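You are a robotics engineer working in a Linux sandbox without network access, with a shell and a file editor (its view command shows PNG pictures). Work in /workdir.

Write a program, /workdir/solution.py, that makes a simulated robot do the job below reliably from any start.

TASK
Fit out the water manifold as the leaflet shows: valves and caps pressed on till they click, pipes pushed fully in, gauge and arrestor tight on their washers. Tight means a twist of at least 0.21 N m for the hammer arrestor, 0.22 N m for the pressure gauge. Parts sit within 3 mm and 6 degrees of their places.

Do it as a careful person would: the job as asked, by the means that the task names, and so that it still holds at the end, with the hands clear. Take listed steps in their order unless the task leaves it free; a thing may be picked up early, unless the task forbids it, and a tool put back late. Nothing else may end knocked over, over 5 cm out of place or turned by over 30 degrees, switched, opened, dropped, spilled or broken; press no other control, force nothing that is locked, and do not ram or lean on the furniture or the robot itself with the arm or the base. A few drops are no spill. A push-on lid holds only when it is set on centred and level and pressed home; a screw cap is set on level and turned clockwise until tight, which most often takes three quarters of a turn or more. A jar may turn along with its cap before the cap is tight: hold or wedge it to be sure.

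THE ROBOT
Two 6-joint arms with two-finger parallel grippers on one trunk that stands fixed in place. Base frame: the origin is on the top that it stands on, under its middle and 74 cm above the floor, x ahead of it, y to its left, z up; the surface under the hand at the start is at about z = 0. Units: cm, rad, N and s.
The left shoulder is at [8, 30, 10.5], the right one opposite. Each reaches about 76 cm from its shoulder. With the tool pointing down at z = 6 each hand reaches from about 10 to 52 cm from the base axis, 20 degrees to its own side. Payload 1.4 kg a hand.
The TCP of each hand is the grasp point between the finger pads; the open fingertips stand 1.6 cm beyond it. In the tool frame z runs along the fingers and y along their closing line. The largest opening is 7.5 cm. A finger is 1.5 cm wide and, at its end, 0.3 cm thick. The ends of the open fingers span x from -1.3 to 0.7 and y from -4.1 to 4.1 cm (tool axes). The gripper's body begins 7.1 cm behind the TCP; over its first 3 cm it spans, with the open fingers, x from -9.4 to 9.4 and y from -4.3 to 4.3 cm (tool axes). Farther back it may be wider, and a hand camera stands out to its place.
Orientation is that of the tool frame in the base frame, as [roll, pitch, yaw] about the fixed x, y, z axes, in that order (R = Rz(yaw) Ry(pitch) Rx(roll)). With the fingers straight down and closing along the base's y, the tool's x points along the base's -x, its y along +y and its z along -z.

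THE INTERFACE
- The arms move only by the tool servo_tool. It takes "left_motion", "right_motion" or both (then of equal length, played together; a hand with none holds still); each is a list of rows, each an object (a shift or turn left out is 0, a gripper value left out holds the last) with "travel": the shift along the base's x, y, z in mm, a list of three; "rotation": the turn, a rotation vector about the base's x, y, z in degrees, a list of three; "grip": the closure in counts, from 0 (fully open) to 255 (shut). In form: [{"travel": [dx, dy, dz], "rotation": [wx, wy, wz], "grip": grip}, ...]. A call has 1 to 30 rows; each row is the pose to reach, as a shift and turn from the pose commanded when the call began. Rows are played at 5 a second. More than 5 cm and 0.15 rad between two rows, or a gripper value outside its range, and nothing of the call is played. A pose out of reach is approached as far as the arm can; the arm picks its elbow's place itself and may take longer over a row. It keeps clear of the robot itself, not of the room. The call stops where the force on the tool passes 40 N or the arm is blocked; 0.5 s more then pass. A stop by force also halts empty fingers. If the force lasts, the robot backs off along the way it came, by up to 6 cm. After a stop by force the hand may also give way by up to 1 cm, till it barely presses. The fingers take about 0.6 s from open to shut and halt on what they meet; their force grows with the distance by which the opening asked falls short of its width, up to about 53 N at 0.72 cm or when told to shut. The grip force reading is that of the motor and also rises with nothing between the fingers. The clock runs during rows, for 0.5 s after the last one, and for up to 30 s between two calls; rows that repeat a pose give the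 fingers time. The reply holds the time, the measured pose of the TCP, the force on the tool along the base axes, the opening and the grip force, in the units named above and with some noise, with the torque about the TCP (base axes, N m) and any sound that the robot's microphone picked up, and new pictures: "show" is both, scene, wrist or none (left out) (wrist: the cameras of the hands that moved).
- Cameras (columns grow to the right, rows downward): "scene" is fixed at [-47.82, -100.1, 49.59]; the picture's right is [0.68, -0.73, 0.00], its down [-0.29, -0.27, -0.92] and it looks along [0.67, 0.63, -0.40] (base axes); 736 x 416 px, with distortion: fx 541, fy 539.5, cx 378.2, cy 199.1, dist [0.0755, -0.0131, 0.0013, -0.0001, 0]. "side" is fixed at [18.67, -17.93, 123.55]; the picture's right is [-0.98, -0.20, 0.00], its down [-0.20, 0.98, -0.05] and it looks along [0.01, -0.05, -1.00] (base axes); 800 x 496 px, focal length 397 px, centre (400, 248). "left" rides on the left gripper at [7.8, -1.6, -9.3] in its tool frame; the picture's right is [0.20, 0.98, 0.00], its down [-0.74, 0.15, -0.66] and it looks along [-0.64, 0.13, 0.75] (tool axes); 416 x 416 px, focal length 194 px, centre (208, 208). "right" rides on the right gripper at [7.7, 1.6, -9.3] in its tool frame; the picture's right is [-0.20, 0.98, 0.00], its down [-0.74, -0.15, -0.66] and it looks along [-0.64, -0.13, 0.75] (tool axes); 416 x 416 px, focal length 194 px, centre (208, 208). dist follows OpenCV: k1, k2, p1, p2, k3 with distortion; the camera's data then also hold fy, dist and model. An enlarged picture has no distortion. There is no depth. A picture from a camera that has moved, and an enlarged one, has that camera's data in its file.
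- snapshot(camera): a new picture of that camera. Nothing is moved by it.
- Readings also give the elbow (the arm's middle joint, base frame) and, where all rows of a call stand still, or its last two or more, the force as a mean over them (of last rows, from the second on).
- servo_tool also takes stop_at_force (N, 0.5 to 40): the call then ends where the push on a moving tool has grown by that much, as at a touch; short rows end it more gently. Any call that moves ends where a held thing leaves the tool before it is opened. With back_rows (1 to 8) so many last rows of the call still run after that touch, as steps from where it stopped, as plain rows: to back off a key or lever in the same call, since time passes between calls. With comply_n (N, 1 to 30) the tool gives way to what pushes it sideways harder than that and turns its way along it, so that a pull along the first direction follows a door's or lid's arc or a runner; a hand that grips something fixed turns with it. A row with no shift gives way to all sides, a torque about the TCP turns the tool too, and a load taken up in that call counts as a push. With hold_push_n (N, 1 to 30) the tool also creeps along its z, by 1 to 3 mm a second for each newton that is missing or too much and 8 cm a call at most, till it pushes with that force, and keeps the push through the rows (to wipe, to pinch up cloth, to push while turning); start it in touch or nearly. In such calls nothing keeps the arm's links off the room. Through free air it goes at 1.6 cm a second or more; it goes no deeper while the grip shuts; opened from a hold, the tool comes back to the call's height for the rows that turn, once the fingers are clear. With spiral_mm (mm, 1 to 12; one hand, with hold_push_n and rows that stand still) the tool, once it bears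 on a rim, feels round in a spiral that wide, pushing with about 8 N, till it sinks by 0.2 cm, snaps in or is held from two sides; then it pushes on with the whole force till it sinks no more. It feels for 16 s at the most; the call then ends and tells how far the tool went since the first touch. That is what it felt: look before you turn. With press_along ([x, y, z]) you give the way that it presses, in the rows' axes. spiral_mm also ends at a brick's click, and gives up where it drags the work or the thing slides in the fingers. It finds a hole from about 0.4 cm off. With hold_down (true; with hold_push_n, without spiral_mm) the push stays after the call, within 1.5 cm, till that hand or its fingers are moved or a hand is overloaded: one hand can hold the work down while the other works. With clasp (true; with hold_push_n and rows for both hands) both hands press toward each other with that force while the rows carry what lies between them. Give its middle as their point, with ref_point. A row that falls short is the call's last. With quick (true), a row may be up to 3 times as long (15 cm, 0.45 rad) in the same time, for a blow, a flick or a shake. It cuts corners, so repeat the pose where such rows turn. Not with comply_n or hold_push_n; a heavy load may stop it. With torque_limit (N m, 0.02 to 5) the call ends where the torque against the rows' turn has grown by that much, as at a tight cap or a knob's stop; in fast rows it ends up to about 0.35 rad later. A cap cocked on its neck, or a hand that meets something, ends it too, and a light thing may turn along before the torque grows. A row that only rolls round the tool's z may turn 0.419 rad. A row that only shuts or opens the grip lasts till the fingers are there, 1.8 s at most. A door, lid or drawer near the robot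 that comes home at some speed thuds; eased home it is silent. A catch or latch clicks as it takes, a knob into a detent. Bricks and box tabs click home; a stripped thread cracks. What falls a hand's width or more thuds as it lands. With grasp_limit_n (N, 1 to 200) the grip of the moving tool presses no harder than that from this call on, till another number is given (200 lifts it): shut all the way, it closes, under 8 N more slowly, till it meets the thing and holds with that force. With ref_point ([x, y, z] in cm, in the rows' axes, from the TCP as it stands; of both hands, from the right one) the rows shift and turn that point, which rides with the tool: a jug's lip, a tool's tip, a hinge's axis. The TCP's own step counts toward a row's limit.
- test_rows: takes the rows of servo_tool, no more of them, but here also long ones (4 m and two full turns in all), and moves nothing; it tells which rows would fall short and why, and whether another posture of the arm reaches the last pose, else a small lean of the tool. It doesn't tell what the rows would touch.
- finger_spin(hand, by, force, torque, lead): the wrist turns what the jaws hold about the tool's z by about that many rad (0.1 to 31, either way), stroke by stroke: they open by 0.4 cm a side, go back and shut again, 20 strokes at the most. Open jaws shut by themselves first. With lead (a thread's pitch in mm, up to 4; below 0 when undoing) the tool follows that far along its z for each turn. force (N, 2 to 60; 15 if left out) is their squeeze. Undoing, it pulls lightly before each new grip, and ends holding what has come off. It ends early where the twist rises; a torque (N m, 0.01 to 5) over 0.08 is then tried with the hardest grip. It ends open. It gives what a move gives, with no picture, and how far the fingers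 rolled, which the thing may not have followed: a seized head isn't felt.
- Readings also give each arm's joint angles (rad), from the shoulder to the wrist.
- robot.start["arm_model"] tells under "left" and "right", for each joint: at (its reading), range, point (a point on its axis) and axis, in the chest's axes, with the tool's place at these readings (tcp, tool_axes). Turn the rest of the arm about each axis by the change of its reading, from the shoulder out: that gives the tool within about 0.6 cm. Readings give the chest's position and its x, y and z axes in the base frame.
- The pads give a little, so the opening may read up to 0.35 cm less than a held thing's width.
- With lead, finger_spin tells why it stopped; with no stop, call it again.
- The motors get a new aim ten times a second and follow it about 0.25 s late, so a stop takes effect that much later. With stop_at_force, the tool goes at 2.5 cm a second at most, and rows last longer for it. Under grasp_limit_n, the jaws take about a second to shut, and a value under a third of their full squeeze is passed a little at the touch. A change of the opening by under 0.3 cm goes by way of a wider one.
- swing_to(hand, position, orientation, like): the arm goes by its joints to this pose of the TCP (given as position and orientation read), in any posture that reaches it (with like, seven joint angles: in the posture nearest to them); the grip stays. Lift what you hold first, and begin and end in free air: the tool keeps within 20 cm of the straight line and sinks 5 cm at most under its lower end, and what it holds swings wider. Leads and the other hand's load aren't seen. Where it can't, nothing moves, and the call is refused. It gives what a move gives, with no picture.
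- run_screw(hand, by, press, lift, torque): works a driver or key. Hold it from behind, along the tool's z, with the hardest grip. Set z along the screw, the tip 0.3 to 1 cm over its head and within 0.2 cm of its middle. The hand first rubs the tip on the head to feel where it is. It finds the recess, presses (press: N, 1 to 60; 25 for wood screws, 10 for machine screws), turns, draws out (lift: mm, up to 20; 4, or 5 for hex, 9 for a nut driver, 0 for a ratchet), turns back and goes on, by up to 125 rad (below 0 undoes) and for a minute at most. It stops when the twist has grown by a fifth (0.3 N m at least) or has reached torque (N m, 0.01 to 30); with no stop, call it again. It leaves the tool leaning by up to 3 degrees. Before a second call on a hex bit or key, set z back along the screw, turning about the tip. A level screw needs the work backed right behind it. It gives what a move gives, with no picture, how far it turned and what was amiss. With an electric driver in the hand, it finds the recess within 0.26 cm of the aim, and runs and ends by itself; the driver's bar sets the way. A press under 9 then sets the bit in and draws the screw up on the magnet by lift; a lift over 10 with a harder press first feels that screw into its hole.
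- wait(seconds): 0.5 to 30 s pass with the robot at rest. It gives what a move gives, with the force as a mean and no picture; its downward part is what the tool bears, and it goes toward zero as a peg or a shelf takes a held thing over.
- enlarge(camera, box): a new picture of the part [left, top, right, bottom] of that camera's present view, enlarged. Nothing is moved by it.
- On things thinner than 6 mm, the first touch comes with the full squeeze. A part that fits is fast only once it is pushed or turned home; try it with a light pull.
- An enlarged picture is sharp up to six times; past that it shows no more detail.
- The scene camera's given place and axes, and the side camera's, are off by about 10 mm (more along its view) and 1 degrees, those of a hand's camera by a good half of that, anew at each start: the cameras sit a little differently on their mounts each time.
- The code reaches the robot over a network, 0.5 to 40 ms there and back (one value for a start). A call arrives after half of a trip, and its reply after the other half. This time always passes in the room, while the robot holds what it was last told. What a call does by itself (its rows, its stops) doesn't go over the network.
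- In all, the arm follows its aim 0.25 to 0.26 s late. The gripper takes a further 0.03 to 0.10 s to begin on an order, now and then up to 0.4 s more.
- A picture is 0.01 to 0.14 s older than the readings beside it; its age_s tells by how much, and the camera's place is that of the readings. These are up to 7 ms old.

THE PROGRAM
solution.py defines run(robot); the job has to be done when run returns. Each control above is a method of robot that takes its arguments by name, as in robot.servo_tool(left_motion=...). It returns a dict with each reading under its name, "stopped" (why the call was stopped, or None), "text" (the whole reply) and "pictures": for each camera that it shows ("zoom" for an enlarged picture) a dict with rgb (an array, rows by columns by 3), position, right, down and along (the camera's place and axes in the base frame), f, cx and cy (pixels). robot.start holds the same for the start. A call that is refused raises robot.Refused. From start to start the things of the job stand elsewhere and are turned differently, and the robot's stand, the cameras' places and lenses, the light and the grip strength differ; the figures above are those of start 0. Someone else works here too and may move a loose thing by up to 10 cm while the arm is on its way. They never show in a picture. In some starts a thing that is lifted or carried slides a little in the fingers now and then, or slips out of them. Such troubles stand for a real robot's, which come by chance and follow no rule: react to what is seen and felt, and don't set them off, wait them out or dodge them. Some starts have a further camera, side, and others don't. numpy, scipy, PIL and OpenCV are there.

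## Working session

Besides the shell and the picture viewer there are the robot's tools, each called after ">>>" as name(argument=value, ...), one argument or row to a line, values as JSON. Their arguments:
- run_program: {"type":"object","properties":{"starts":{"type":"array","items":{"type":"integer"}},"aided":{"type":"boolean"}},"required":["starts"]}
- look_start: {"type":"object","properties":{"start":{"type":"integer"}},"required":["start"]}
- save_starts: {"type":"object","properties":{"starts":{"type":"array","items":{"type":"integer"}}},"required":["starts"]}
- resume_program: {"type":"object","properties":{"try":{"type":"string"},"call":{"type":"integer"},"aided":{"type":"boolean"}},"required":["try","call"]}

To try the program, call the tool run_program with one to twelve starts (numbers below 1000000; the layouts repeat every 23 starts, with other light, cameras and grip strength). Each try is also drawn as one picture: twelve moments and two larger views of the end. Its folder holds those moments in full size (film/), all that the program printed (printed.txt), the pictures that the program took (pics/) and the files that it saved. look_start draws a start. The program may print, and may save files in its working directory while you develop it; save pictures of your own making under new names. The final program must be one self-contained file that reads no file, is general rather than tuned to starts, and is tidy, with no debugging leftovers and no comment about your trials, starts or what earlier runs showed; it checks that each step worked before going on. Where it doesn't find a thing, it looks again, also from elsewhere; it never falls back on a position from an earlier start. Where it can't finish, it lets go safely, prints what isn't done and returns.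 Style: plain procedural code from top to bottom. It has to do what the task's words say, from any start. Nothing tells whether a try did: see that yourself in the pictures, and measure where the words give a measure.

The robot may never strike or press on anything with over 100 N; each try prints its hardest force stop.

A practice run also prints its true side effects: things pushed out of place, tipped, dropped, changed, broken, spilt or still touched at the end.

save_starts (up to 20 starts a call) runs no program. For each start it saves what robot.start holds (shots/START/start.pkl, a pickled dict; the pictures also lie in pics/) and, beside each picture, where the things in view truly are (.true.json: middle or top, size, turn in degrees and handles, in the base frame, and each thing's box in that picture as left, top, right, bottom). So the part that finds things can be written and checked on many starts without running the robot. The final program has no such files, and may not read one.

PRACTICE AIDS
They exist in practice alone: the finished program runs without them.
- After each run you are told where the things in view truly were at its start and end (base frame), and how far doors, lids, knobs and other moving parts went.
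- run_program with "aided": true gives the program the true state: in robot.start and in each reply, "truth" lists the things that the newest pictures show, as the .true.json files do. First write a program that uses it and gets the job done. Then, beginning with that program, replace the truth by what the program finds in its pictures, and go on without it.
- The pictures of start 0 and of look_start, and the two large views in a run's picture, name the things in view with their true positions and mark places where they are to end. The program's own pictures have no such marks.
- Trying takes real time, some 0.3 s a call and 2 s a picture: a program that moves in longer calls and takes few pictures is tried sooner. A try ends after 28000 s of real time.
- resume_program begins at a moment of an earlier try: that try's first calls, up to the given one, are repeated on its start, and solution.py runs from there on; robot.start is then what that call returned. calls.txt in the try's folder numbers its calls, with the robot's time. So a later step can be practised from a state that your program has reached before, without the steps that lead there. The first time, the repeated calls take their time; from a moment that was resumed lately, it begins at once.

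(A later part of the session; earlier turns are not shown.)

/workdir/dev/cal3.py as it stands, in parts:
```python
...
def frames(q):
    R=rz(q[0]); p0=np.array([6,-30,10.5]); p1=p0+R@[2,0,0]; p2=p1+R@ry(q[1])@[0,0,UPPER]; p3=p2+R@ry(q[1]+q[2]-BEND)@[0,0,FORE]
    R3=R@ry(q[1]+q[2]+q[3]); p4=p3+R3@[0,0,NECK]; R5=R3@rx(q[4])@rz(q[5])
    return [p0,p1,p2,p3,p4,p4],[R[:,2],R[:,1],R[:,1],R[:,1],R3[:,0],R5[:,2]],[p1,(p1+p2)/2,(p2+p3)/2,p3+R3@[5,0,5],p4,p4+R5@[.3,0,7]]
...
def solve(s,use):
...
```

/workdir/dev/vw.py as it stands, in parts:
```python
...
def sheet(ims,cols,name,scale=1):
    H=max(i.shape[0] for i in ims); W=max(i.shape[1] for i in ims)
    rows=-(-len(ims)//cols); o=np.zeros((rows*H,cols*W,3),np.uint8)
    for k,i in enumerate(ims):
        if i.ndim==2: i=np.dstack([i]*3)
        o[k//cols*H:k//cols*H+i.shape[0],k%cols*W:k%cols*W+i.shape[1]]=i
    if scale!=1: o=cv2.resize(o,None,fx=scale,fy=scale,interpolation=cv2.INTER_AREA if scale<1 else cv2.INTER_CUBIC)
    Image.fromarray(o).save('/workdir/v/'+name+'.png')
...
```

```bash
cd /workdir/dev; cat cal3.py fing.py parts.py ba.py cal1.py; cat ../solution.py
```

```text
import sys; sys.path.insert(0,'/workdir/dev')
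from vis0 import *; from vw import *
np.set_printoptions(precision=2,suppress=True,linewidth=190)
OUT=pickle.load(open('/workdir/dev/cal2.pkl','rb'))
def frames(q):
    R=rz(q[0]); p0=np.array([6,-30,10.5]); p1=p0+R@[2,0,0]; p2=p1+R@ry(q[1])@[0,0,UPPER]; p3=p2+R@ry(q[1]+q[2]-BEND)@[0,0,FORE]
    R3=R@ry(q[1]+q[2]+q[3]); p4=p3+R3@[0,0,NECK]; R5=R3@rx(q[4])@rz(q[5])
    return [p0,p1,p2,p3,p4,p4],[R[:,2],R[:,1],R[:,1],R[:,1],R3[:,0],R5[:,2]],[p1,(p1+p2)/2,(p2+p3)/2,p3+R3@[5,0,5],p4,p4+R5@[.3,0,7]]
def grav(q):
    P,A,G=frames(q); m=[.1,1.4,1,.45,.4,.6]
    return np.array([sum(np.cross(G[k]-P[j],[0,0,-.0981*m[k]])@A[j] for k in range(j,6)) for j in range(6)])
GR={'off':6,'cam':6,'base':3,'tilt':2,'g':6,'sign':6,'dir':6,'len':4,'scale':6,'skew':8,'err':6,'sq':6}
def model(x,a,g,dd,C):
    q=a[0]+x['off']+x['g']*g+x['sign']*np.tanh(g/.05)*[0,1,0,1,1,1]+x['dir']*dd+x['scale']*(a[0]-[0,.2,1.6,1.2,0,0])+x['err']*(a[0]-a[3])*10+x['sq']*(a[0]-[0,.2,1.6,1.2,0,0])**2
    l=x['len']; k=x['skew']
    T=at(*x['base'])@at(6,-30,10.5,rm([*x['tilt'],0])@rz(q[0]))@at(2+l[0],0,0,rx(k[0])@ry(q[1]))@at(0,0,UPPER+l[1],rx(k[1])@rz(k[2])@ry(q[2]-BEND))@at(0,0,FORE+l[2],rx(k[3])@rz(k[4])@ry(q[3]+BEND))@at(0,k[7]*20,NECK+l[3],rz(k[5])@rx(q[4])@ry(k[6])@rz(q[5]))@at(*TIP)
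    return T@C@pose(rm(x['cam'][:3]),x['cam'][3:])
def solve(s,use):
    C,o=OUT[s]; G=[grav(a[0]) for a in o]; dr=[np.sign(a[0]-b[0]) for a,b in zip(o,[o[0]]+o)]
    def un(y):
        x={k:np.zeros(n) for k,n in GR.items()}; i=0
        for k in use: x[k]=y[i:i+GR[k]]; i+=GR[k]
        return x
    def res(y):
        x=un(y); return np.concatenate([np.r_[20*rv(E[:3,:3]),(E@[0,0,14,1])[:3]-[0,0,14]] for E in (inv(model(x,a,g,dd,C))@a[1] for a,g,dd in zip(o,G,dr))])
    y=np.zeros(sum(GR[k] for k in use))
    for it in range(3):
        r=res(y); J=np.array([(res(y+1e-5*e)-r)/1e-5 for e in np.eye(len(y))]).T; d=0*y
        for _ in range(10):
            w=1/np.sqrt(1+((r+J@d)/.07)**2); d=-np.linalg.solve(J.T@(J*w[:,None])+.002*np.eye(len(y)),J.T@(w*r)+.002*y)
        y+=d
    return un(y),res(y).reshape(-1,6)
import sys; sys.path.insert(0,'/workdir/dev')
from ba import *
np.set_printoptions(precision=2,suppress=True,linewidth=190)
CM=pickle.load(open('/workdir/dev/cm.pkl','rb'))
LV=np.array([[1.6,-.65,.4,0,.2],[1.25,-1.0,.72,0,.25],[-1.55,-3.1,.82,.05,.62],[-5.4,-6,1.0,.25,2.3],[-6.4,-6.8,1.05,.35,2.4]])
def finger(L,s):
    ring=[[(x,s*y,z) for x in (a,b) for y in (c,d)] for z,a,b,c,d in L]
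    return shape([('black',np.vstack(ring[:3])),('black',np.vstack(ring[2:]))],0.08)
V={s:[(f[0]['right_width'],p) for f in pickle.load(open(f'/workdir/runs/007_start{s}/out.pkl','rb'))[1] for p in (f[1],f[0]['pictures']['right'])] for s in CM}
X={s:inv(CM[s]) for s in CM}; L0=LV.copy()
j6=np.array([0,0,1,0,4.4,0.]); P0=np.linalg.inv(np.diag([.001]*3+[.02]*3)**2+np.outer(j6,j6)*.01**2)
for L in (10,8,6,5,4,3,3,3,3):
    Sh={s:finger(LV,s) for s in (1,-1)}; dX={}
    for s in Sh:
        e=Sh[s]['edges']; f=feat(e); o=[]
        for k in range(25):
            e2=finger(LV+1e-3*np.eye(25)[k].reshape(5,5),s)['edges']; j=cKDTree(feat(e2)).query(f)[1]; v=e2[j,:3]-e[:,:3]; v-=e[:,3:6]*(v*e[:,3:6]).sum(1)[:,None]; v/=1e-3; v[np.linalg.norm(v,axis=1)>3]=0; o.append(v)
        dX[s]=np.array(o)
    N=25+6*len(V); A=np.zeros((N,N)); b=np.zeros(N); A[:25,:25]=np.eye(25)/.1**2; b[:25]=(L0-LV).ravel()/.1**2*.2; sc=[]
    for m,st_ in enumerate(V):
        sl=slice(25+6*m,31+6*m); E=CM[st_]@X[st_]; A[sl,sl]+=P0; b[sl]-=P0@np.r_[rv(E[:3,:3]),E[:3,3]]
        for w_,p in V[st_]:
            for s in Sh:
                T=X[st_]@at(y=s*w_/2); i,C,uv,n,sil=outline(p,Sh[s],T,[(Sh[-s],X[st_]@at(y=-s*w_/2))],2000); e=Sh[s]['edges'][i]
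                k=sil&(e[:,2]>-6.2)&(e[:,0]>-5.3)&((np.abs(e[:,5])>.05)|(e[:,2]>0)); i,C,uv,n=i[k],C[k],uv[k],n[k]
                dd,st=search(p,uv,n,L+1); w=st*np.exp(-.5*(dd/(L/3))**2); W=w.sum(1); y=(w*dd).sum(1)/(W+1e-9); q=W/(W+.3)/10; sc.append(np.median(np.abs(y)))
                g=jac(p,C,n)@T[:3,:3]; J=np.zeros((len(i),N)); J[:,:25]=np.einsum('knj,nj->nk',dX[s][:,i],g); J[:,sl]=np.c_[np.cross(apply(inv(X[st_]),C),g),g]
                A+=J.T@(J*q[:,None]); b+=J.T@(q*y)
    x=np.linalg.solve(A,b); LV=LV+x[:25].reshape(5,5)
    for m,s in enumerate(V): X[s]=X[s]@pose(rm(x[25+6*m:28+6*m]),x[28+6*m:31+6*m])
    print(L,np.mean(sc),np.abs(x[:25]).max())
print(LV.round(3).tolist())
for s in X: E=CM[s]@X[s]; print(np.degrees(rv(E[:3,:3])),E[:3,3])
ims=[]
for w_,p in (V[2][2],V[8][0]):
    im=None
    for s in (1,-1): im=draw(p,finger(LV,s),X[2 if not ims else 8]@at(y=s*w_/2),im=im)
    ims.append(im[100:])
sheet(ims,2,'a',.8)
import sys,json; sys.path.insert(0,'/workdir/dev')
from ba import *
import vis0
OUT=pickle.load(open('/workdir/dev/cal2.pkl','rb'))
P,M,K,X=pickle.load(open('/workdir/dev/fixed2.pkl','rb'))
def truth(s):
    th={}
    for c in ('side','scene','left','right'):
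        for t in json.load(open(f'/workdir/shots/{s}/pics/000_{c}.true.json'))['things']: th[tuple(t['centre'])]=t
    o=[]
    for t in th.values():
        k=t['name'].split()[-1]; c=t['centre']; a=np.radians(t['yaw'])
        T=at(c[0],c[1],c[2]-t['size'][2]/2,rz(a))
        if k=='valve': T=T@at(y=1.2)
        if k=='pipe': T=at(*c,rz(a+np.pi/2))
        o.append((k,T))
    return o
V={k:[] for k in DIM}
for s in OUT:
    D,F=pickle.load(open(f'/workdir/runs/007_start{s}/out.pkl','rb'))
    th=truth(s); vs=[(d[2],o[1],inv(d[1]['pictures']['right']['f']*np.eye(4))) for d,o in zip(D,OUT[s][1])]+[(d[1]['pictures']['right'],o[1],0) for d,o in zip(D,OUT[s][1])]
    if s==2: th+=[('gauge',at(*X['gauge'][:2])),('arrestor',at(*X['arr'][:2]))]; vs+=[(P[k],campose(P[k]),0) for k in P if k[:2] not in('g0','g1','g2')]
    for p,C,_ in vs:
        for k,T in th:
            T=inv(C)@T; c=apply(T,[0,0,{'valve':3.4,'arrestor':4.5,'gauge':3}.get(k,.8)]); uv=pixels(p,c)
            if c[2]>5 and p['f']/c[2]>(15 if k not in ('gauge','arrestor','washer','pipe') else 10) and (uv>35).all() and (uv<np.array(p['rgb'].shape[1::-1])-35).all() and (c[1]/c[2]<-.1 or p['f']>1500): V[k].append([p,T,()])
DIM['valve'].update(z=5.2,hz=5.6,oz=3.6,rz=.35)
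for k in DIM:
    if k!='manifold':
        print(k,len(V[k])); sc=refine(getattr(vis0,k),DIM[k],V[k],[5,4,3,3,2,2],sd=(.002,.002,.002,.1,.1,.01))
        if k in('valve','handle'):
            S=getattr(vis0,k)(DIM[k]); ims=[]
            for p,T,_ in sorted(V[k],key=lambda v:-v[0]['f']/v[1][2,3])[:5]:
                u,v=np.clip(pixels(p,apply(T,[0,0,3.4 if k=='valve' else 1]))*2-200,0,432).astype(int); ims.append(draw(p,S,T)[v:v+400,u:u+400])
            sheet(ims,5,k,.8)
import sys; sys.path.insert(0,'/workdir/dev')
from vis0 import *; from vw import *
from scipy.spatial import cKDTree
def feat(e):
    return np.c_[e[:,:3],3*(e[:,6:9]+e[:,9:12]),3*np.abs(e[:,3:6]),e[:,13]*100]
def refine(build,d,views,Ls,fixed=(),sd=(.1,.1,.1,3,3,3),prior=.15,most=1500):
    """views: list of [p,T,others]"""
    keys=[k for k in d if k not in fixed]
    for L in Ls:
        S=build(d); e=S['edges']; f=feat(e); dX=[]
        for k in keys:
            e2=build({**d,k:d[k]+1e-3})['edges']; dist,j=cKDTree(feat(e2)).query(f); v=(e2[j,:3]-e[:,:3]); v-=e[:,3:6]*(v*e[:,3:6]).sum(1)[:,None]; v/=1e-3; v[np.linalg.norm(v,axis=1)>4]=0; dX.append(v)
        dX=np.array(dX); A=np.eye(len(keys))/prior**2; b=np.zeros(len(keys)); sc=[]
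        for v in views:
            p,T,oth=v; p=dict(p); T,s,_=fit(p,S,T,[L+2,L],oth,sd,most); v[1]=T; sc.append(s)
            i,C,uv,n,sil=outline(p,S,T,oth,most)
            if len(i)<20: continue
            dd,st=search(p,uv,n,L+1); w=st*np.exp(-.5*(dd/(L/3))**2); W=w.sum(1); y=(w*dd).sum(1)/(W+1e-9); q=W/(W+.3)/5
            g=jac(p,C,n); J=np.c_[np.cross(C-C.mean(0),g),g]; K=np.einsum('knj,nj->nk',dX[:,i],g@T[:3,:3])
            JJ=np.linalg.inv(J.T@(J*q[:,None])+np.diag(1/np.square(sd))); KJ=K.T@(J*q[:,None])
            A+=K.T@(K*q[:,None])-KJ@JJ@KJ.T; b+=K.T@(q*y)-KJ@JJ@(J.T@(q*y))
        x=np.linalg.solve(A,b)
        for k,v in zip(keys,x): d[k]+=v
        print(L,'score %.3f'%np.median(sc),'step %.3f'%np.abs(x).max(),flush=True)
    print({k:round(float(v),3) for k,v in d.items()})
    return sc
if __name__=='__main__':
    OUT=pickle.load(open('/workdir/dev/cal1.pkl','rb')); M=at(30,-30); V=[]
    for s in OUT:
        D,F=pickle.load(open(f'/workdir/runs/007_start{s}/out.pkl','rb'))
        V+=[[d[2],inv(o[1])@M,()] for d,o in zip(D,OUT[s][1])]
    d=DIM['manifold']; d.update(kz=5.25,h1=5.45,tz=3.3,bz=7.2,sz=7.55)
    refine(manifold,d,V[::2],[6,5,4,3,3,3],fixed=['b'])
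    S=manifold(d); k=0
    for s in OUT:
        for j,o in enumerate(OUT[s][1]):
            T,w,I=fit(dict(V[k][0]),S,V[k][1],[8,4,3,3],most=1500); k+=1; OUT[s][1][j]=(o[0],M@inv(T),w,*o[3:],I)
    pickle.dump(OUT,open('/workdir/dev/cal2.pkl','wb'))
import sys,time; sys.path.insert(0,'/workdir/dev')
from vis0 import *; from vw import *
from scipy.optimize import least_squares
np.set_printoptions(precision=2,suppress=True,linewidth=170)
DIM['manifold'].update(kz=5.25,h1=5.45,tz=3.3,bz=7.2,sz=7.55)
S=manifold(DIM['manifold']); M=at(30,-30)
def small(p,k): return dict(rgb=cv2.resize(p['rgb'],None,fx=1/k,fy=1/k,interpolation=cv2.INTER_AREA),f=p['f']/k,cx=p['cx']/k,cy=p['cy']/k)
OUT={}
for s in (1,2,3,4,7,8):
    t=time.time()
    D,F=pickle.load(open(f'/workdir/runs/007_start{s}/out.pkl','rb'))
    Cs=[inv(rd(r,'right'))@campose(p) for q,r,p in D]; C=pose(Rot.from_matrix([c[:3,:3] for c in Cs]).mean().as_matrix(),np.mean([c[:3,3] for c in Cs],0))
    Q=[ik('right',campose(p)@inv(C)) for q,r,p in D]; Ts=[]; sc=[]
    for q,r,p in D[:30]:
        T0=inv(campose(p))@M; ps=small(p,2)
        c=[fit(ps,S,pose(rm([a,b,0]))@T0,[12,8,4],most=300) for a in (-.05,0,.05) for b in (-.05,0,.05)]
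        T,w,_=fit(p,S,max(c,key=lambda c:c[1])[0],[8,4]); Ts.append(M@inv(T)); sc.append(w)
    def model(x,q): return fk('right',q+x[:6])@C@pose(rm(x[6:9]),x[9:12])
    def res(x): return np.r_[np.concatenate([np.r_[20*rv(E[:3,:3]),E[:3,3]] for E in (inv(model(x,q))@T for q,T in zip(Q,Ts))]),x[:9]]
    x=least_squares(res,np.zeros(12),loss='cauchy',f_scale=.3).x
    o=[]
    for (q,r,p),qq in zip(D,Q):
        T,w,I=fit(p,S,inv(model(x,qq))@M,[16,10,6,4,3],most=1200); o.append((qq,M@inv(T),w,q,r['right_wrist_force'],r['right_ft_torque']))
    Ts=[a[1] for a in o]; x=least_squares(res,x,loss='cauchy',f_scale=.3).x; e=res(x)[:-9].reshape(-1,6)
    print(s,np.degrees(x[:9]),x[9:],'rms',1.48*np.median(np.abs(e),0),'score',np.sort([a[2] for a in o])[[0,3,28]],time.time()-t)
    OUT[s]=C,o
pickle.dump(OUT,open('/workdir/dev/cal1.pkl','wb'))
import sys
sys.path.insert(0,'/workdir/dev')
from exp import *
def run(robot):
    a=Arm(robot,'right'); rng=np.random.default_rng(1); h='right'; R={}
    a.go(pose(ry(np.pi-0.4),[33,-30,20]),grip=255)
    q=a.qc.copy(); q[0]=-1.5; a.go(q)
    base=ik(h,pose(rz(-1.5)@ry(np.pi-.15),[8,-58,10]))
    if robot.start['left_position'][2]<11.55:
      for rep in range(14):
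        for name in ('plain','ease','dith25','dith40','dith15','circ'):
            q=base+rng.uniform(-1,1,6)*[.15,.06,.06,.1,.15,.15]; q0=a.qc.copy(); d=np.sign(q-q0); s=np.array([1,1,-1,1,-1,1])
            path=[q0+(q-q0)*t for t in np.linspace(0,1,6)[1:]]
            if name=='ease': path=[q0+(q-d*.03-q0)*t for t in np.linspace(0,1,6)[1:]]+[q-d*x for x in (.02,.012,.006,.003,0)]
            if name[:4]=='dith': A=int(name[4:])/1000; path+=[q+s*A*(1-k/8)*(-1)**k for k in range(9)]
            if name=='circ': path+=[q+s*.02*(1-k/16)*[1,1,-1,-1][k%4] for k in range(13)]+[q]
            a.rows([fk(h,x) for x in path]); R.setdefault(name,[]).append((q,d,a.q,a.r))
    else:
      for tilt,sp in ((0,0),(.5,1.2)):
        T=pose(rz(-1.5)@ry(np.pi-tilt)@rz(sp),[8,-58,4]); a.go(T); L=R[tilt]=[]
        for z in (3,2,1.5,1,.5,0,-.5,-1,-1.5,-1,0,1,2,4):
            T=T.copy(); T[2,3]=z; r=a.go(T,hold=3); L.append((a.qc,a.q,r)); log(z,r['right_position'],r.get('right_mean force'),r['right_ft_torque'],(1000*(a.qc-a.q)).round(0))
      T=pose(rz(-1.5)@ry(np.pi),[8,-58,3]); a.go(T); log(a.r['right_position'],a.r['right_orientation'])
      def show(r): log([l for l in r['text'].split('\n') if not l.startswith(('left','chest','right_el','right_gr','right_wid'))])
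      for kw in (dict(hold_push_n=20),dict(hold_push_n=20,spiral_mm=3)):
        show(robot.servo_tool(right_motion=[{}]*15,**kw))
        show(robot.servo_tool(right_motion=[{}]*3))
        show(robot.servo_tool(right_motion=[{'travel':[0,0,20]}]*3))
      show(robot.servo_tool(right_motion=[{'travel':[0,0,-10*k]} for k in range(1,6)],stop_at_force=8))
      show(robot.servo_tool(right_motion=[{}]*3))
      show(robot.servo_tool(right_motion=[{'travel':[0,0,20]}]*3))
    pickle.dump(R,open('out.pkl','wb'))
```

View /workdir/start0/pics/000_scene.png

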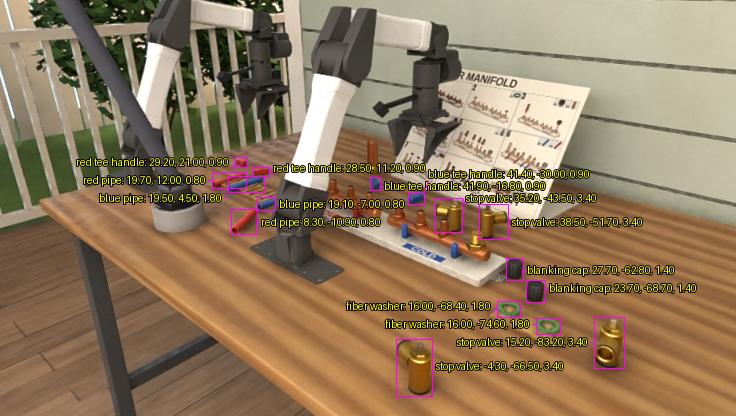

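View /workdir/start0/pics/000_side.png

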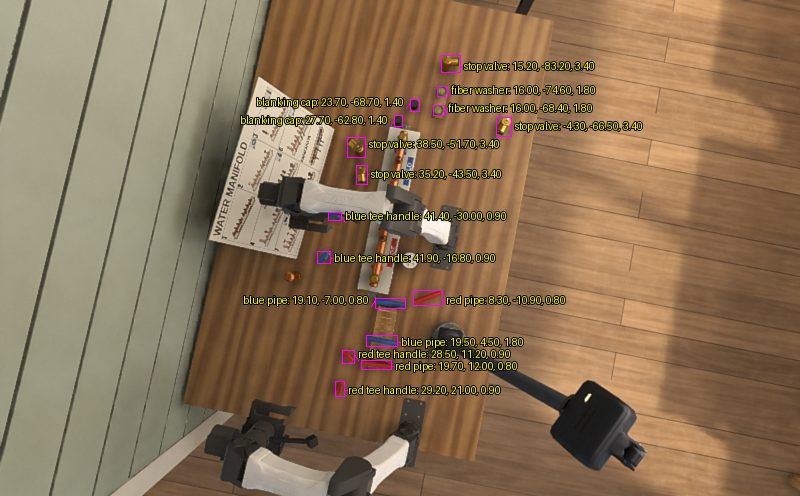

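```bash
cd /workdir; ls v | head -100; cat shots/0/pics/*side*.true.json | head -c 2500; ls shots/0 shots/0/pics
```

```text
a.png
b.png
c.png
handle.png
scene0.png
scene1.png
scene2.png
scene3.png
side0.png
side1.png
side2.png
side3.png
valve.png
{"time_s": 0.0, "things": [{"name": "red tee handle", "centre": [29.2, 21.0, 0.9], "size": [4.0, 1.6, 1.8], "yaw": -97.0, "tilt": 0, "foot_top_z": [0.0, 1.8], "box": [335, 381, 344, 396]}, {"name": "red pipe", "centre": [19.7, 12.0, 0.8], "size": [1.6, 1.6, 9.0], "yaw": -87.0, "tilt": 90, "foot_top_z": [-0.3, 1.9], "box": [361, 360, 391, 369]}, {"name": "red tee handle", "centre": [28.5, 11.2, 0.9], "size": [4.0, 1.6, 1.8], "yaw": -37.0, "tilt": 0, "foot_top_z": [0.0, 1.8], "box": [342, 350, 354, 363]}, {"name": "red pipe", "centre": [8.3, -10.9, 0.8], "size": [1.6, 1.6, 9.0], "yaw": -60.0, "tilt": 90, "foot_top_z": [-0.2, 1.7], "box": [413, 290, 442, 305]}, {"name": "blue tee handle", "centre": [41.9, -16.8, 0.9], "size": [4.0, 1.6, 1.8], "yaw": -123.0, "tilt": 0, "foot_top_z": [0.0, 1.8], "box": [317, 251, 330, 263]}, {"name": "blue pipe", "centre": [19.5, 4.5, 1.8], "size": [1.6, 1.6, 9.0], "yaw": -90.0, "tilt": 90, "foot_top_z": [0.8, 2.7], "box": [366, 335, 397, 346]}, {"name": "blue tee handle", "centre": [41.4, -30.0, 0.9], "size": [4.0, 1.6, 1.8], "yaw": -10.0, "tilt": 0, "foot_top_z": [0.0, 1.8], "box": [328, 212, 341, 220]}, {"name": "blue pipe", "centre": [19.1, -7.0, 0.8], "size": [1.6, 1.6, 9.0], "yaw": -87.0, "tilt": 90, "foot_top_z": [-0.2, 1.7], "box": [375, 298, 405, 308]}, {"name": "fiber washer", "centre": [16.0, -68.4, 1.8], "size": [3.2, 3.2, 0.5], "yaw": -90.0, "tilt": 0, "foot_top_z": [1.5, 2.0], "box": [433, 105, 444, 115]}, {"name": "fiber washer", "centre": [16.0, -74.6, 1.8], "size": [3.2, 3.2, 0.5],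 "yaw": -90.0, "tilt": 0, "foot_top_z": [1.5, 2.0], "box": [437, 86, 447, 96]}, {"name": "stop valve", "centre": [35.2, -43.5, 3.4], "size": [2.8, 5.2, 6.8], "yaw": -163.0, "tilt": 0, "foot_top_z": [0.0, 6.8], "box": [356, 165, 367, 184]}, {"name": "stop valve", "centre": [-4.3, -66.5, 3.4], "size": [2.8, 5.2, 6.8], "yaw": 164.0, "tilt": 0, "foot_top_z": [0.0, 6.8], "box": [496, 117, 511, 136]}, {"name": "stop valve", "centre": [38.5, -51.7, 3.4], "size": [2.8, 5.2, 6.8], "yaw": 56.0, "tilt": 0, "foot_top_z": [0.0, 6.8], "box": [347, 137, 365, 157]}, {"name": "stop valve", "centre": [15.2, -83.2, 3.4], "size": [2.8, 5.2, 6.8], "yaw": -80.0, "tilt": 0, "foot_top_z": [0.0, 6.8], "box": [441, 55, 460, 72]}, {"name": "blanking cap", "centre": [27.7, -62.8, 1.4], "size": [2.6, 2.6, 2.8], "yaw": -153.0, "tilt": 0, "foot_top_z": [0.0, 2.8], "box": [394, 115, 402, 126]}, {"name": "blanking cap", "centre": [23.7, -68.7, 1.4], "size": [2.6, 2.6shots/0:
pics
start.pkl

shots/0/pics:
000_left.json
000_left.png
000_left.true.json
000_right.json
000_right.png
000_right.true.json
000_scene.json
000_scene.png
000_scene.true.json
000_side.json
000_side.png
000_side.true.json
```

```bash
cd /workdir; python -c "import matplotlib; print(matplotlib.__version__)"; python - <<'E'
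from PIL import Image
for i in range(4): print(Image.open(f'v/side{i}.png').size)
E
cat runs/008_start1/log.txt | tail -30 | cut -c1-900
```

```text
(1600, 1488)
(1600, 1488)
(1600, 1488)
(1600, 1488)
0 [7.93, -58.25, 1.85] [-0.97, -1.74, 12.29] [0.12, -0.12, 0.02] [  3.  36.  36. -56.   2.   6.]
1 [7.91, -58.24, 1.92] [-0.5, -0.06, 5.44] [0.0, -0.07, 0.03] [  4.  21.  15. -20.   2.   6.]
2 [7.92, -58.16, 1.96] [-0.71, 1.71, -0.95] [-0.07, -0.01, 0.0] [ 3.  5. -6. 13.  2.  6.]
4 [7.94, -57.76, 3.45] [-0.29, -0.22, -2.78] [-0.08, -0.03, 0.0] [  2. -13. -10.   7.   2.   4.]
3 [7.93, -58.03, 3.41] [-0.02, 0.59, 2.07] [0.04, 0.02, 0.05] [ -0.  10.  11. -17.  -4.   8.]
2 [7.91, -58.09, 2.31] [0.06, 0.55, 2.15] [0.06, 0.04, 0.02] [ -1.   5.  11. -14.  -5.   8.]
1.5 [7.94, -58.07, 1.86] [-0.31, 0.96, 5.06] [0.13, 0.07, 0.0] [ -1.   7.  12. -17.  -4.   7.]
1 [7.99, -58.06, 1.82] [-1.91, 4.23, 10.93] [0.18, 0.01, -0.01] [  0.  20.  22. -40.   1.   6.]
0.5 [7.97, -58.06, 1.79] [-3.33, 6.26, 16.76] [0.18, 0.0, -0.01] [  6.  35.  29. -59.  10.   7.]
0 [7.95, -58.05, 1.75] [-4.36, 9.29, 21.32] [0.24, -0.05, 0.01] [ 10.  52.  36. -79.  16.   8.]
-0.5 [7.95, -57.97, 1.44] [-6.29, 12.59, 25.71] [0.26, -0.03, -0.01] [ 12.  58.  43. -99.  18.   8.]
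-1 [7.93, -57.96, 1.4] [-7.28, 16.03, 31.16] [0.25, -0.04, 0.02] [  17.   74.   52. -123.   25.    7.]
STOP stopped in row 2 (right hand): the force on the tool passed its limit at 48 N (the readings are from after the stop); the commanded pose is now the measured one
-1.5 [8.07, -58.12, 1.97] None [0.01, -0.08, 0.0] [0. 0. 0. 0. 0. 0.]
STOP stopped in row 3 (right hand): the force on the tool passed its limit at 44 N (the readings are from after the stop); the commanded pose is now the measured one
-1 [8.09, -58.01, 1.88] [-10.28, 21.72, 41.38] [0.11, -0.01, -0.03] [0. 0. 0. 0. 0. 0.]
0 [8.06, -57.98, 1.62] [-5.11, 12.05, 22.74] [0.18, -0.1, 0.02] [ 23.  47.  28. -68.  44.  11.]
1 [8.08, -58.04, 1.82] [-4.32, 6.92, 9.7] [-0.01, -0.13, 0.08] [ 20.  24.   6. -16.  41.  10.]
2 [8.0, -57.94, 1.87] [-0.92, 2.81, -1.05] [-0.1, -0.08, 0.05] [ 16.  -1. -13.  19.  28.  10.]
4 [7.89, -57.89, 3.43] [-1.12, -0.1, -2.76] [-0.1, -0.04, 0.04] [ 10. -14. -13.  19.  11.   8.]
[8.04, -58.02, 2.92] [3.134, 0.016, 1.632]
['time_s: 51.2', 'right_position: [7.97, -58.23, 1.79]', 'right_orientation: [3.135, 0.021, 1.634]', 'right_wrist_force: [-0.4, -2.3, 21.4]', 'right_mean force: [-0.4, -2.21, 15.39]', 'right_ft_torque: [0.21, -0.08, -0.09]', 'right_joint angles: [-1.506, 0.271, 0.0, 1.951, 0.901, 1.564, 0.003]', "right joints allow a turn about the tool's z of: [2.094, -2.094]", 'stops so far: 2, the hardest at 48 N']
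['time_s: 52.3', 'right_position: [7.97, -58.23, 1.79]', 'right_orientation: [3.135, 0.021, 1.634]', 'right_wrist_force: [-0.6, -1.8, 19.7]', 'right_mean force: [-0.74, -2.53, 20.85]', 'right_ft_torque: [0.25, -0.04, -0.04]', 'right_joint angles: [-1.506, 0.271, 0.0, 1.951, 0.901, 1.564, 0.003]', "right joints allow a turn about the tool's z of: [2.094, -2.094]", 'stops so far: 2, the hardest at 48 N']
['time_s: 53.5', 'right_position: [7.93, -58.21, 1.89]', 'right_orientation: [3.135, 0.023, 1.632]', 'right_wrist_force: [0.3, 1.1, 7.7]', 'right_mean force: [0.23, 1.21, 6.85]', 'right_ft_torque: [-0.04, -0.04, -0.07]', 'right_joint angles: [-1.506, 0.267, 0.0, 1.948, 0.902, 1.564, 0.003]', "right joints allow a turn about the tool's z of: [2.094, -2.094]", 'stops so far: 2, the hardest at 48 N']
['time_s: 70.2', 'right_position: [7.91, -58.2, 1.88]', 'right_orientation: [3.128, 0.026, 1.644]', 'right_wrist_force: [-0.2, -1.4, 11.0]', 'right_mean force: [0.37, 0.09, 10.58]', 'right_ft_torque: [0.07, -0.05, 0.03]', 'right_joint angles: [-1.51, 0.265, 0.0, 1.953, 0.899, 1.557, -0.01]', "right joints allow a turn about the tool's z of: [2.094, -2.094]", 'the right tool went since the first touch: [-0.01, 0.01, 0.0]', 'stops so far: 2, the hardest at 48 N']
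['time_s: 71.3', 'right_position: [7.91, -58.2, 1.88]', 'right_orientation: [3.128, 0.026, 1.644]', 'right_wrist_force: [-0.1, -0.9, 10.7]', 'right_mean force: [-0.03, -0.93, 10.05]', 'right_ft_torque: [0.08, -0.05, 0.08]', 'right_joint angles: [-1.51, 0.265, 0.0, 1.953, 0.899, 1.557, -0.012]', "right joints allow a turn about the tool's z of: [2.094, -2.094]", 'stops so far: 2, the hardest at 48 N']
['time_s: 72.5', 'right_position: [7.91, -57.59, 2.11]', 'right_orientation: [3.128, -0.002, 1.644]', 'right_wrist_force: [-0.4, 3.7, -1.4]', 'right_mean force: [-0.31, 2.75, -1.08]', 'right_ft_torque: [-0.04, -0.1, 0.06]', 'right_joint angles: [-1.508, 0.264, 0.0, 1.95, 0.93, 1.557, -0.01]', "right joints allow a turn about the tool's z of: [2.094, -2.094]", 'stops so far: 2, the hardest at 48 N']
['time_s: 73.9', 'right_position: [7.98, -57.82, 2.0]', 'right_orientation: [3.127, 0.007, 1.646]', 'right_wrist_force: [0.5, -0.1, 0.1]', 'right_ft_torque: [0.07, -0.04, 0.03]', 'right_joint angles: [-1.508, 0.267, 0.0, 1.95, 0.92, 1.557, -0.01]', "right joints allow a turn about the tool's z of: [2.094, -2.094]", 'stops so far: 2, the hardest at 48 N', "stopped in row 2 (right hand): the force on the tool changed by as much as was asked; the commanded pose now lies on the row's line, as far along as the tool got"]
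['time_s: 75.1', 'right_position: [7.89, -57.8, 1.98]', 'right_orientation: [3.135, 0.005, 1.648]', 'right_wrist_force: [-1.4, 2.4, 1.1]', 'right_mean force: [-0.65, 1.89, 0.14]', 'right_ft_torque: [0.0, -0.05, 0.01]', 'right_joint angles: [-1.504, 0.267, 0.0, 1.948, 0.922, 1.564, -0.01]', "right joints allow a turn about the tool's z of: [2.094, -2.094]", 'stops so far: 2, the hardest at 48 N']
['time_s: 76.2', 'right_position: [7.93, -57.68, 3.27]', 'right_orientation: [3.135, -0.017, 1.646]', 'right_wrist_force: [-0.4, -1.4, -2.2]', 'right_mean force: [-0.15, 0.06, -3.04]', 'right_ft_torque: [-0.05, -0.05, 0.05]', 'right_joint angles: [-1.504, 0.264, 0.0, 1.902, 0.993, 1.564, -0.009]', "right joints allow a turn about the tool's z of: [2.094, -2.094]", 'stops so far: 2, the hardest at 48 N']Traceback (most recent call last):
  File "<string>", line 1, in <module>
    import matplotlib; print(matplotlib.__version__)
    ^^^^^^^^^^^^^^^^^
ModuleNotFoundError: No module named 'matplotlib'
```

View /workdir/v/side0.png

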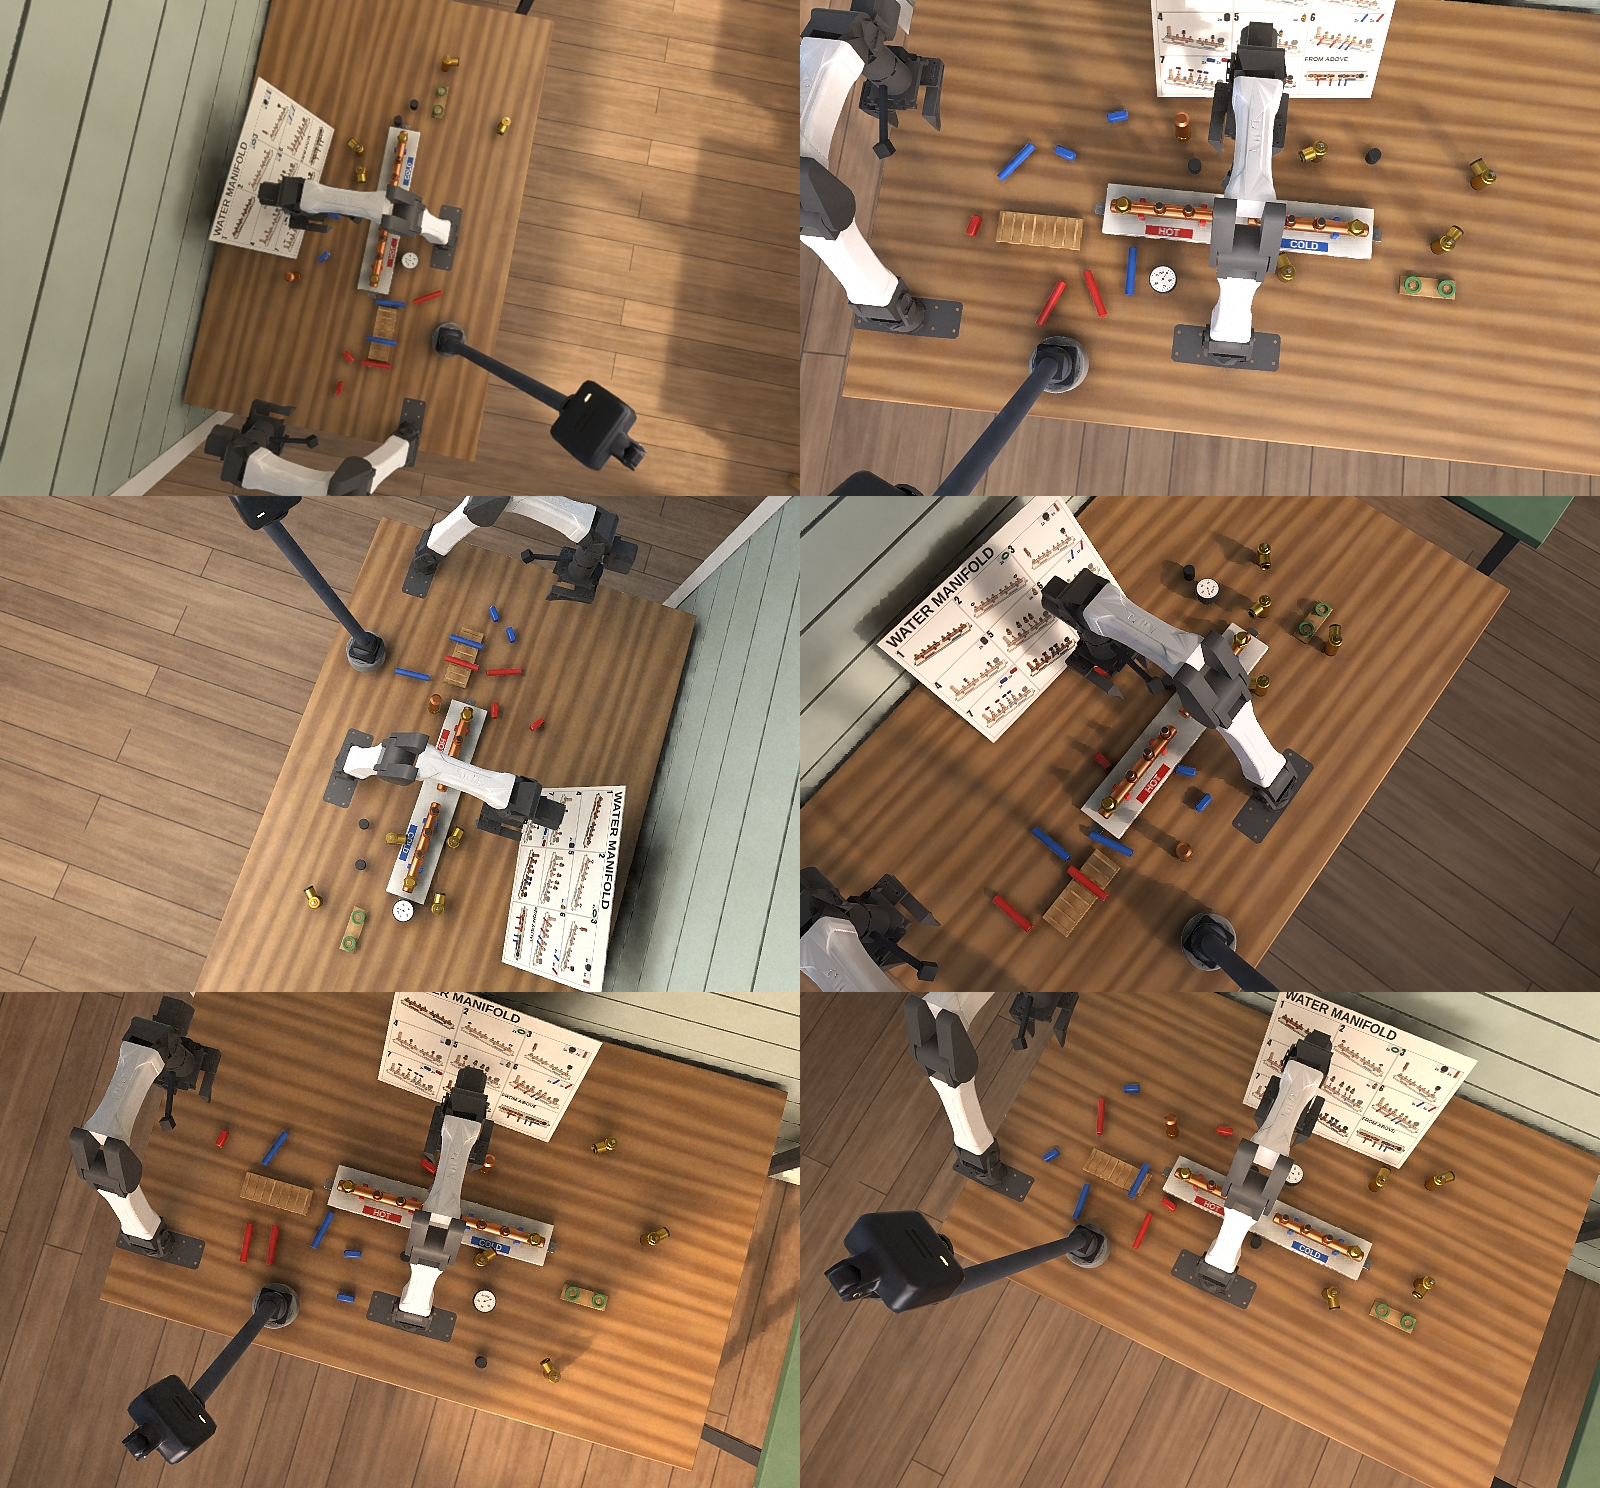

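```bash
cd /workdir/dev; cat > /tmp/t.py <<'E'
import sys; sys.path.insert(0,'/workdir/dev')
from cal3 import *
R=pickle.load(open('/workdir/runs/008_start1/out.pkl','rb'))
X=[];Y=[]
for t in R:
    for qc,q,r in R[t]:
        if r['stopped']: break
        P,A,G=frames(q); F=np.array(r['right_mean force']); M=np.array(r['right_ft_torque']); p=np.array(r['right_position'])
        Y.append([-(np.cross((p-P[j])/100,F)+M)@A[j] for j in range(6)]); X.append(qc-q)
X=np.array(X);Y=np.array(Y)
for j in range(6):
    c=np.polyfit(X[:,j],Y[:,j],1); print(j,c,np.std(Y[:,j]-np.polyval(c,X[:,j])),np.ptp(X[:,j]),np.ptp(Y[:,j]))
D,F=pickle.load(open('/workdir/runs/007_start2/out.pkl','rb'))
sheet([D[i][1]['pictures']['right']['rgb'] for i in (0,5,10,20,35,50)]+[F[i][0]['pictures']['right']['rgb'] for i in (0,-1)],4,'a')
for i in (0,5,10,20,35,50): print(D[i][0],D[i][1]['pictures']['right']['position'])
print(D[0][1]['text'])
E
python /tmp/t.py
```

```text
0 [99.37 -0.05] 0.22185053416996037 0.018303068451808402 1.7618900000000002
1 [96.68 -0.08] 0.500081252601753 0.08636061405148132 6.942431623332306
2 [86.8  -0.16] 0.2942571839634465 0.07320488457002794 6.03407010539975
3 [2.95 0.01] 0.17233858502769528 0.13558418326706012 0.9042662554951462
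4 [17.64 -0.03] 0.11962935202352977 0.03027149180439495 0.6427526921042122
5 [-8.55  0.08] 0.04319925271747979 0.004226292096378858 0.15017514094017193
[-0.31 -0.5   1.92  1.23  0.23  1.67] [ 31.17 -27.4   29.72]
[ 0.62 -0.2   1.94  1.01  0.89  1.45] [ 29.25 -11.08  18.16]
[-0.35  0.05  1.48  1.29  0.15  1.66] [ 42.82 -32.21  29.12]
[-0.42  0.13  1.39  1.38  0.05  1.51] [ 41.69 -33.16  29.44]
[ 0.38 -0.18  1.59  1.52  0.37 -0.65] [ 20.76 -33.28  32.6 ]
[-1.43 -0.35  2.2   1.01 -0.77  1.64] [ 22.73 -49.62  30.79]
time_s: 13.0
left_position: [39.72, 29.51, 11.51]
left_orientation: [-3.131, -0.012, -3.138]
left_wrist_force: [-0.6, 0.5, 0.3]
left_ft_torque: [-0.03, -0.03, 0.0]
left_width: 7.5
left_gripper_force: 0.0
left_joint angles: [0.009, 0.438, 0.0, 1.328, 1.386, 1.56, 0.012]
left_elbow: [19.21, 29.91, 34.39]
right_position: [29.92, -36.79, 22.06]
right_orientation: [2.618, 0.143, 1.083]
right_wrist_force: [-0.1, -0.3, 1.8]
right_ft_torque: [0.03, -0.03, 0.11]
right_width: 7.42
right_gripper_force: 0.1
right_joint angles: [-0.307, -0.497, 0.0, 1.913, 1.223, 1.784, 1.658]
right_elbow: [-4.09, -26.8, 33.69]
right joints allow a turn about the tool's z of: [0.349, -4.014]
chest position: [0.0, -0.01, 10.5]
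chest axes: [[1.0, 0.0, 0.0], [0.0, 1.0, 0.0], [0.0, 0.0, 1.0]]
```

View /workdir/v/a.png

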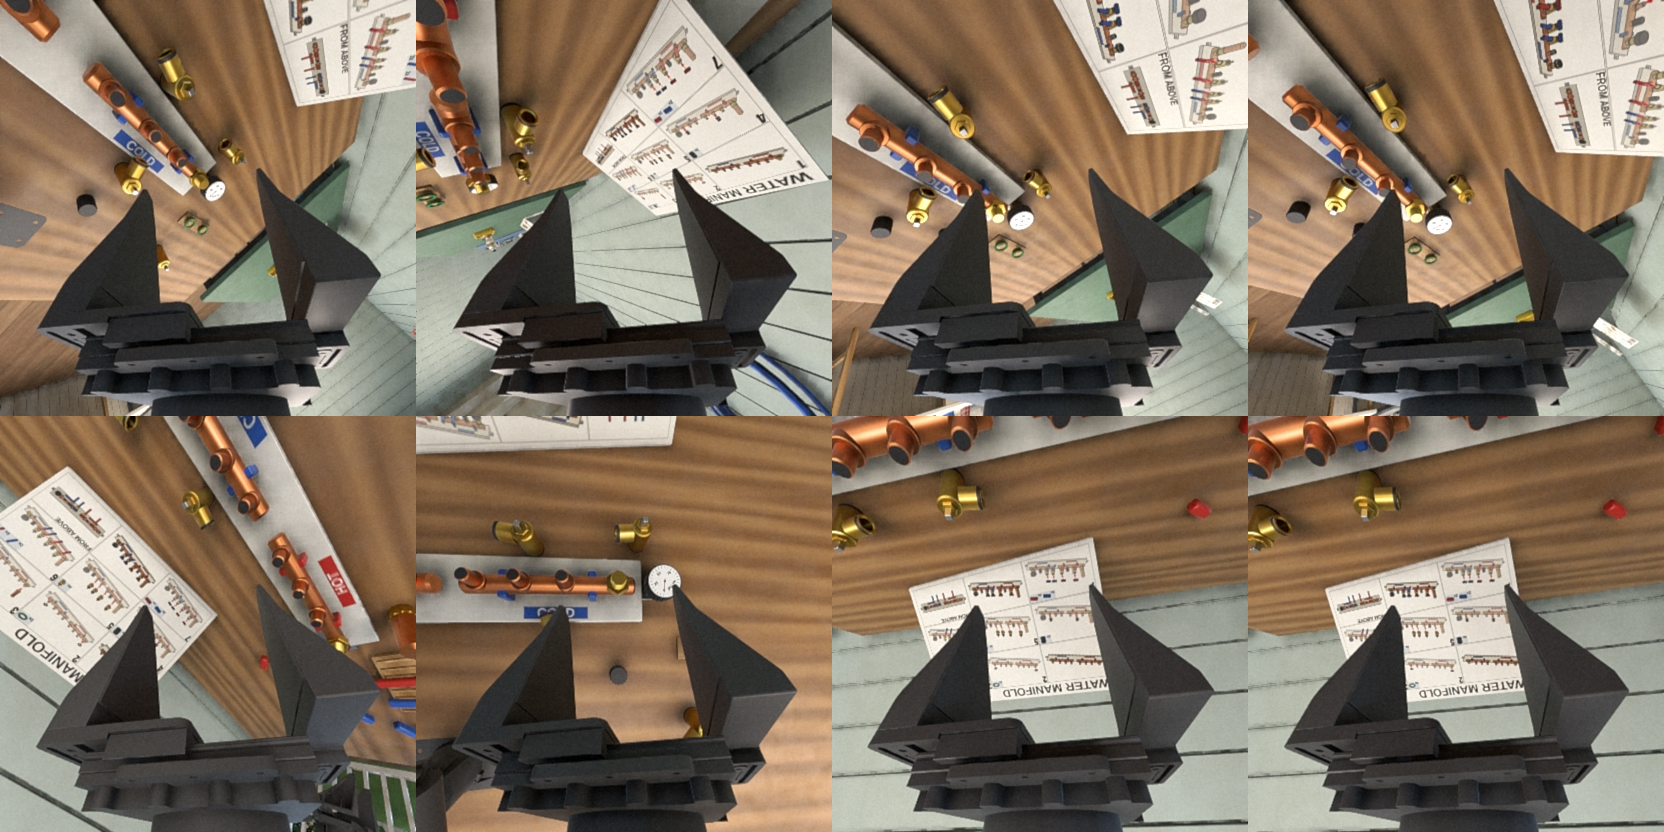

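```bash
cd /workdir/dev; cat > /tmp/t.py <<'E'
import sys; sys.path.insert(0,'/workdir/dev')
from cal3 import *
R=pickle.load(open('/workdir/runs/008_start1/out.pkl','rb'))
K=np.array([80,80,80,10,10,10])
for t in R:
    for qc,q,r in R[t]:
        if r['stopped']: break
        P,A,G=frames(q); F=np.array(r['right_mean force']); M=np.array(r['right_ft_torque']); p=np.array(r['right_position'])
        J=np.array([np.r_[np.cross(A[j],(p-P[j])/100),A[j]] for j in range(6)])
        print(-np.linalg.solve(J,K*(qc-q)),F,M)
E
python /tmp/t.py
```

```text
[-1.66  1.28  2.83 -0.35 -0.3  -0.02] [-0.1  -0.17  1.94] [ 0.13 -0.04 -0.01]
[-1.48 -0.4   3.38  0.06 -0.26 -0.01] [-0.55  0.12  1.59] [0.05 0.   0.  ]
[-0.92 -1.46  3.51  0.3  -0.17  0.02] [-0.55  0.15  2.05] [ 0.04 -0.05  0.01]
[-0.93 -4.28  6.96  1.01 -0.15  0.01] [-0.86 -1.76  6.34] [ 0.14 -0.1   0.03]
[-0.9  -4.76 10.33  1.15 -0.14  0.02] [-0.84 -2.41 10.29] [ 0.13 -0.05  0.02]
[-0.89 -6.29 13.91  1.55 -0.13  0.02] [-0.88 -2.93 13.45] [ 0.17 -0.02  0.03]
[-0.8  -7.7  17.2   1.93 -0.11  0.02] [-0.57 -4.   17.09] [ 0.2  -0.07  0.04]
[-0.64 -8.76 20.66  2.22 -0.07  0.02] [-1.31 -3.75 20.29] [ 0.23 -0.06  0.01]
[-0.55 -7.37 23.58  1.92 -0.06  0.02] [-1.01 -3.35 23.36] [ 0.25 -0.07  0.01]
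[-0.51 -6.57 20.15  1.69 -0.06  0.02] [-1.09 -3.06 19.36] [ 0.25 -0.09  0.01]
[-0.73 -3.6  13.22  0.89 -0.12  0.02] [-0.97 -1.74 12.29] [ 0.12 -0.12  0.02]
[-1.12 -0.16  6.18 -0.01 -0.21  0.02] [-0.5  -0.06  5.44] [ 0.   -0.07  0.03]
[-1.24  3.62 -1.03 -0.96 -0.25  0.01] [-0.71  1.71 -0.95] [-0.07 -0.01  0.  ]
[-0.57 -0.06 -3.56  0.12 -0.1   0.02] [-0.29 -0.22 -2.78] [-0.08 -0.03  0.  ]
[-0.03  1.14  4.97  0.41  0.27  0.02] [-0.02  0.59  2.07] [0.04 0.02 0.05]
[-0.2  -0.91  4.09  0.75  0.21  0.12] [0.06 0.55 2.15] [0.06 0.04 0.02]
[ 0.13 -0.31  4.9   0.73  0.28  0.07] [-0.31  0.96  5.06] [0.13 0.07 0.  ]
[-0.33  1.85 10.89  1.06  0.42  0.05] [-1.91  4.23 10.93] [ 0.18  0.01 -0.01]
[-2.44  5.77 16.6   0.99  0.28  0.07] [-3.33  6.26 16.76] [ 0.18  0.   -0.01]
[-3.57 10.04 22.64  0.88  0.35 -0.  ] [-4.36  9.29 21.32] [ 0.24 -0.05  0.01]
[-4.24 10.45 26.76  1.37  0.41  0.05] [-6.29 12.59 25.71] [ 0.26 -0.03 -0.01]
[-5.95 14.31 33.24  1.43  0.4   0.03] [-7.28 16.03 31.16] [ 0.25 -0.04  0.02]
```

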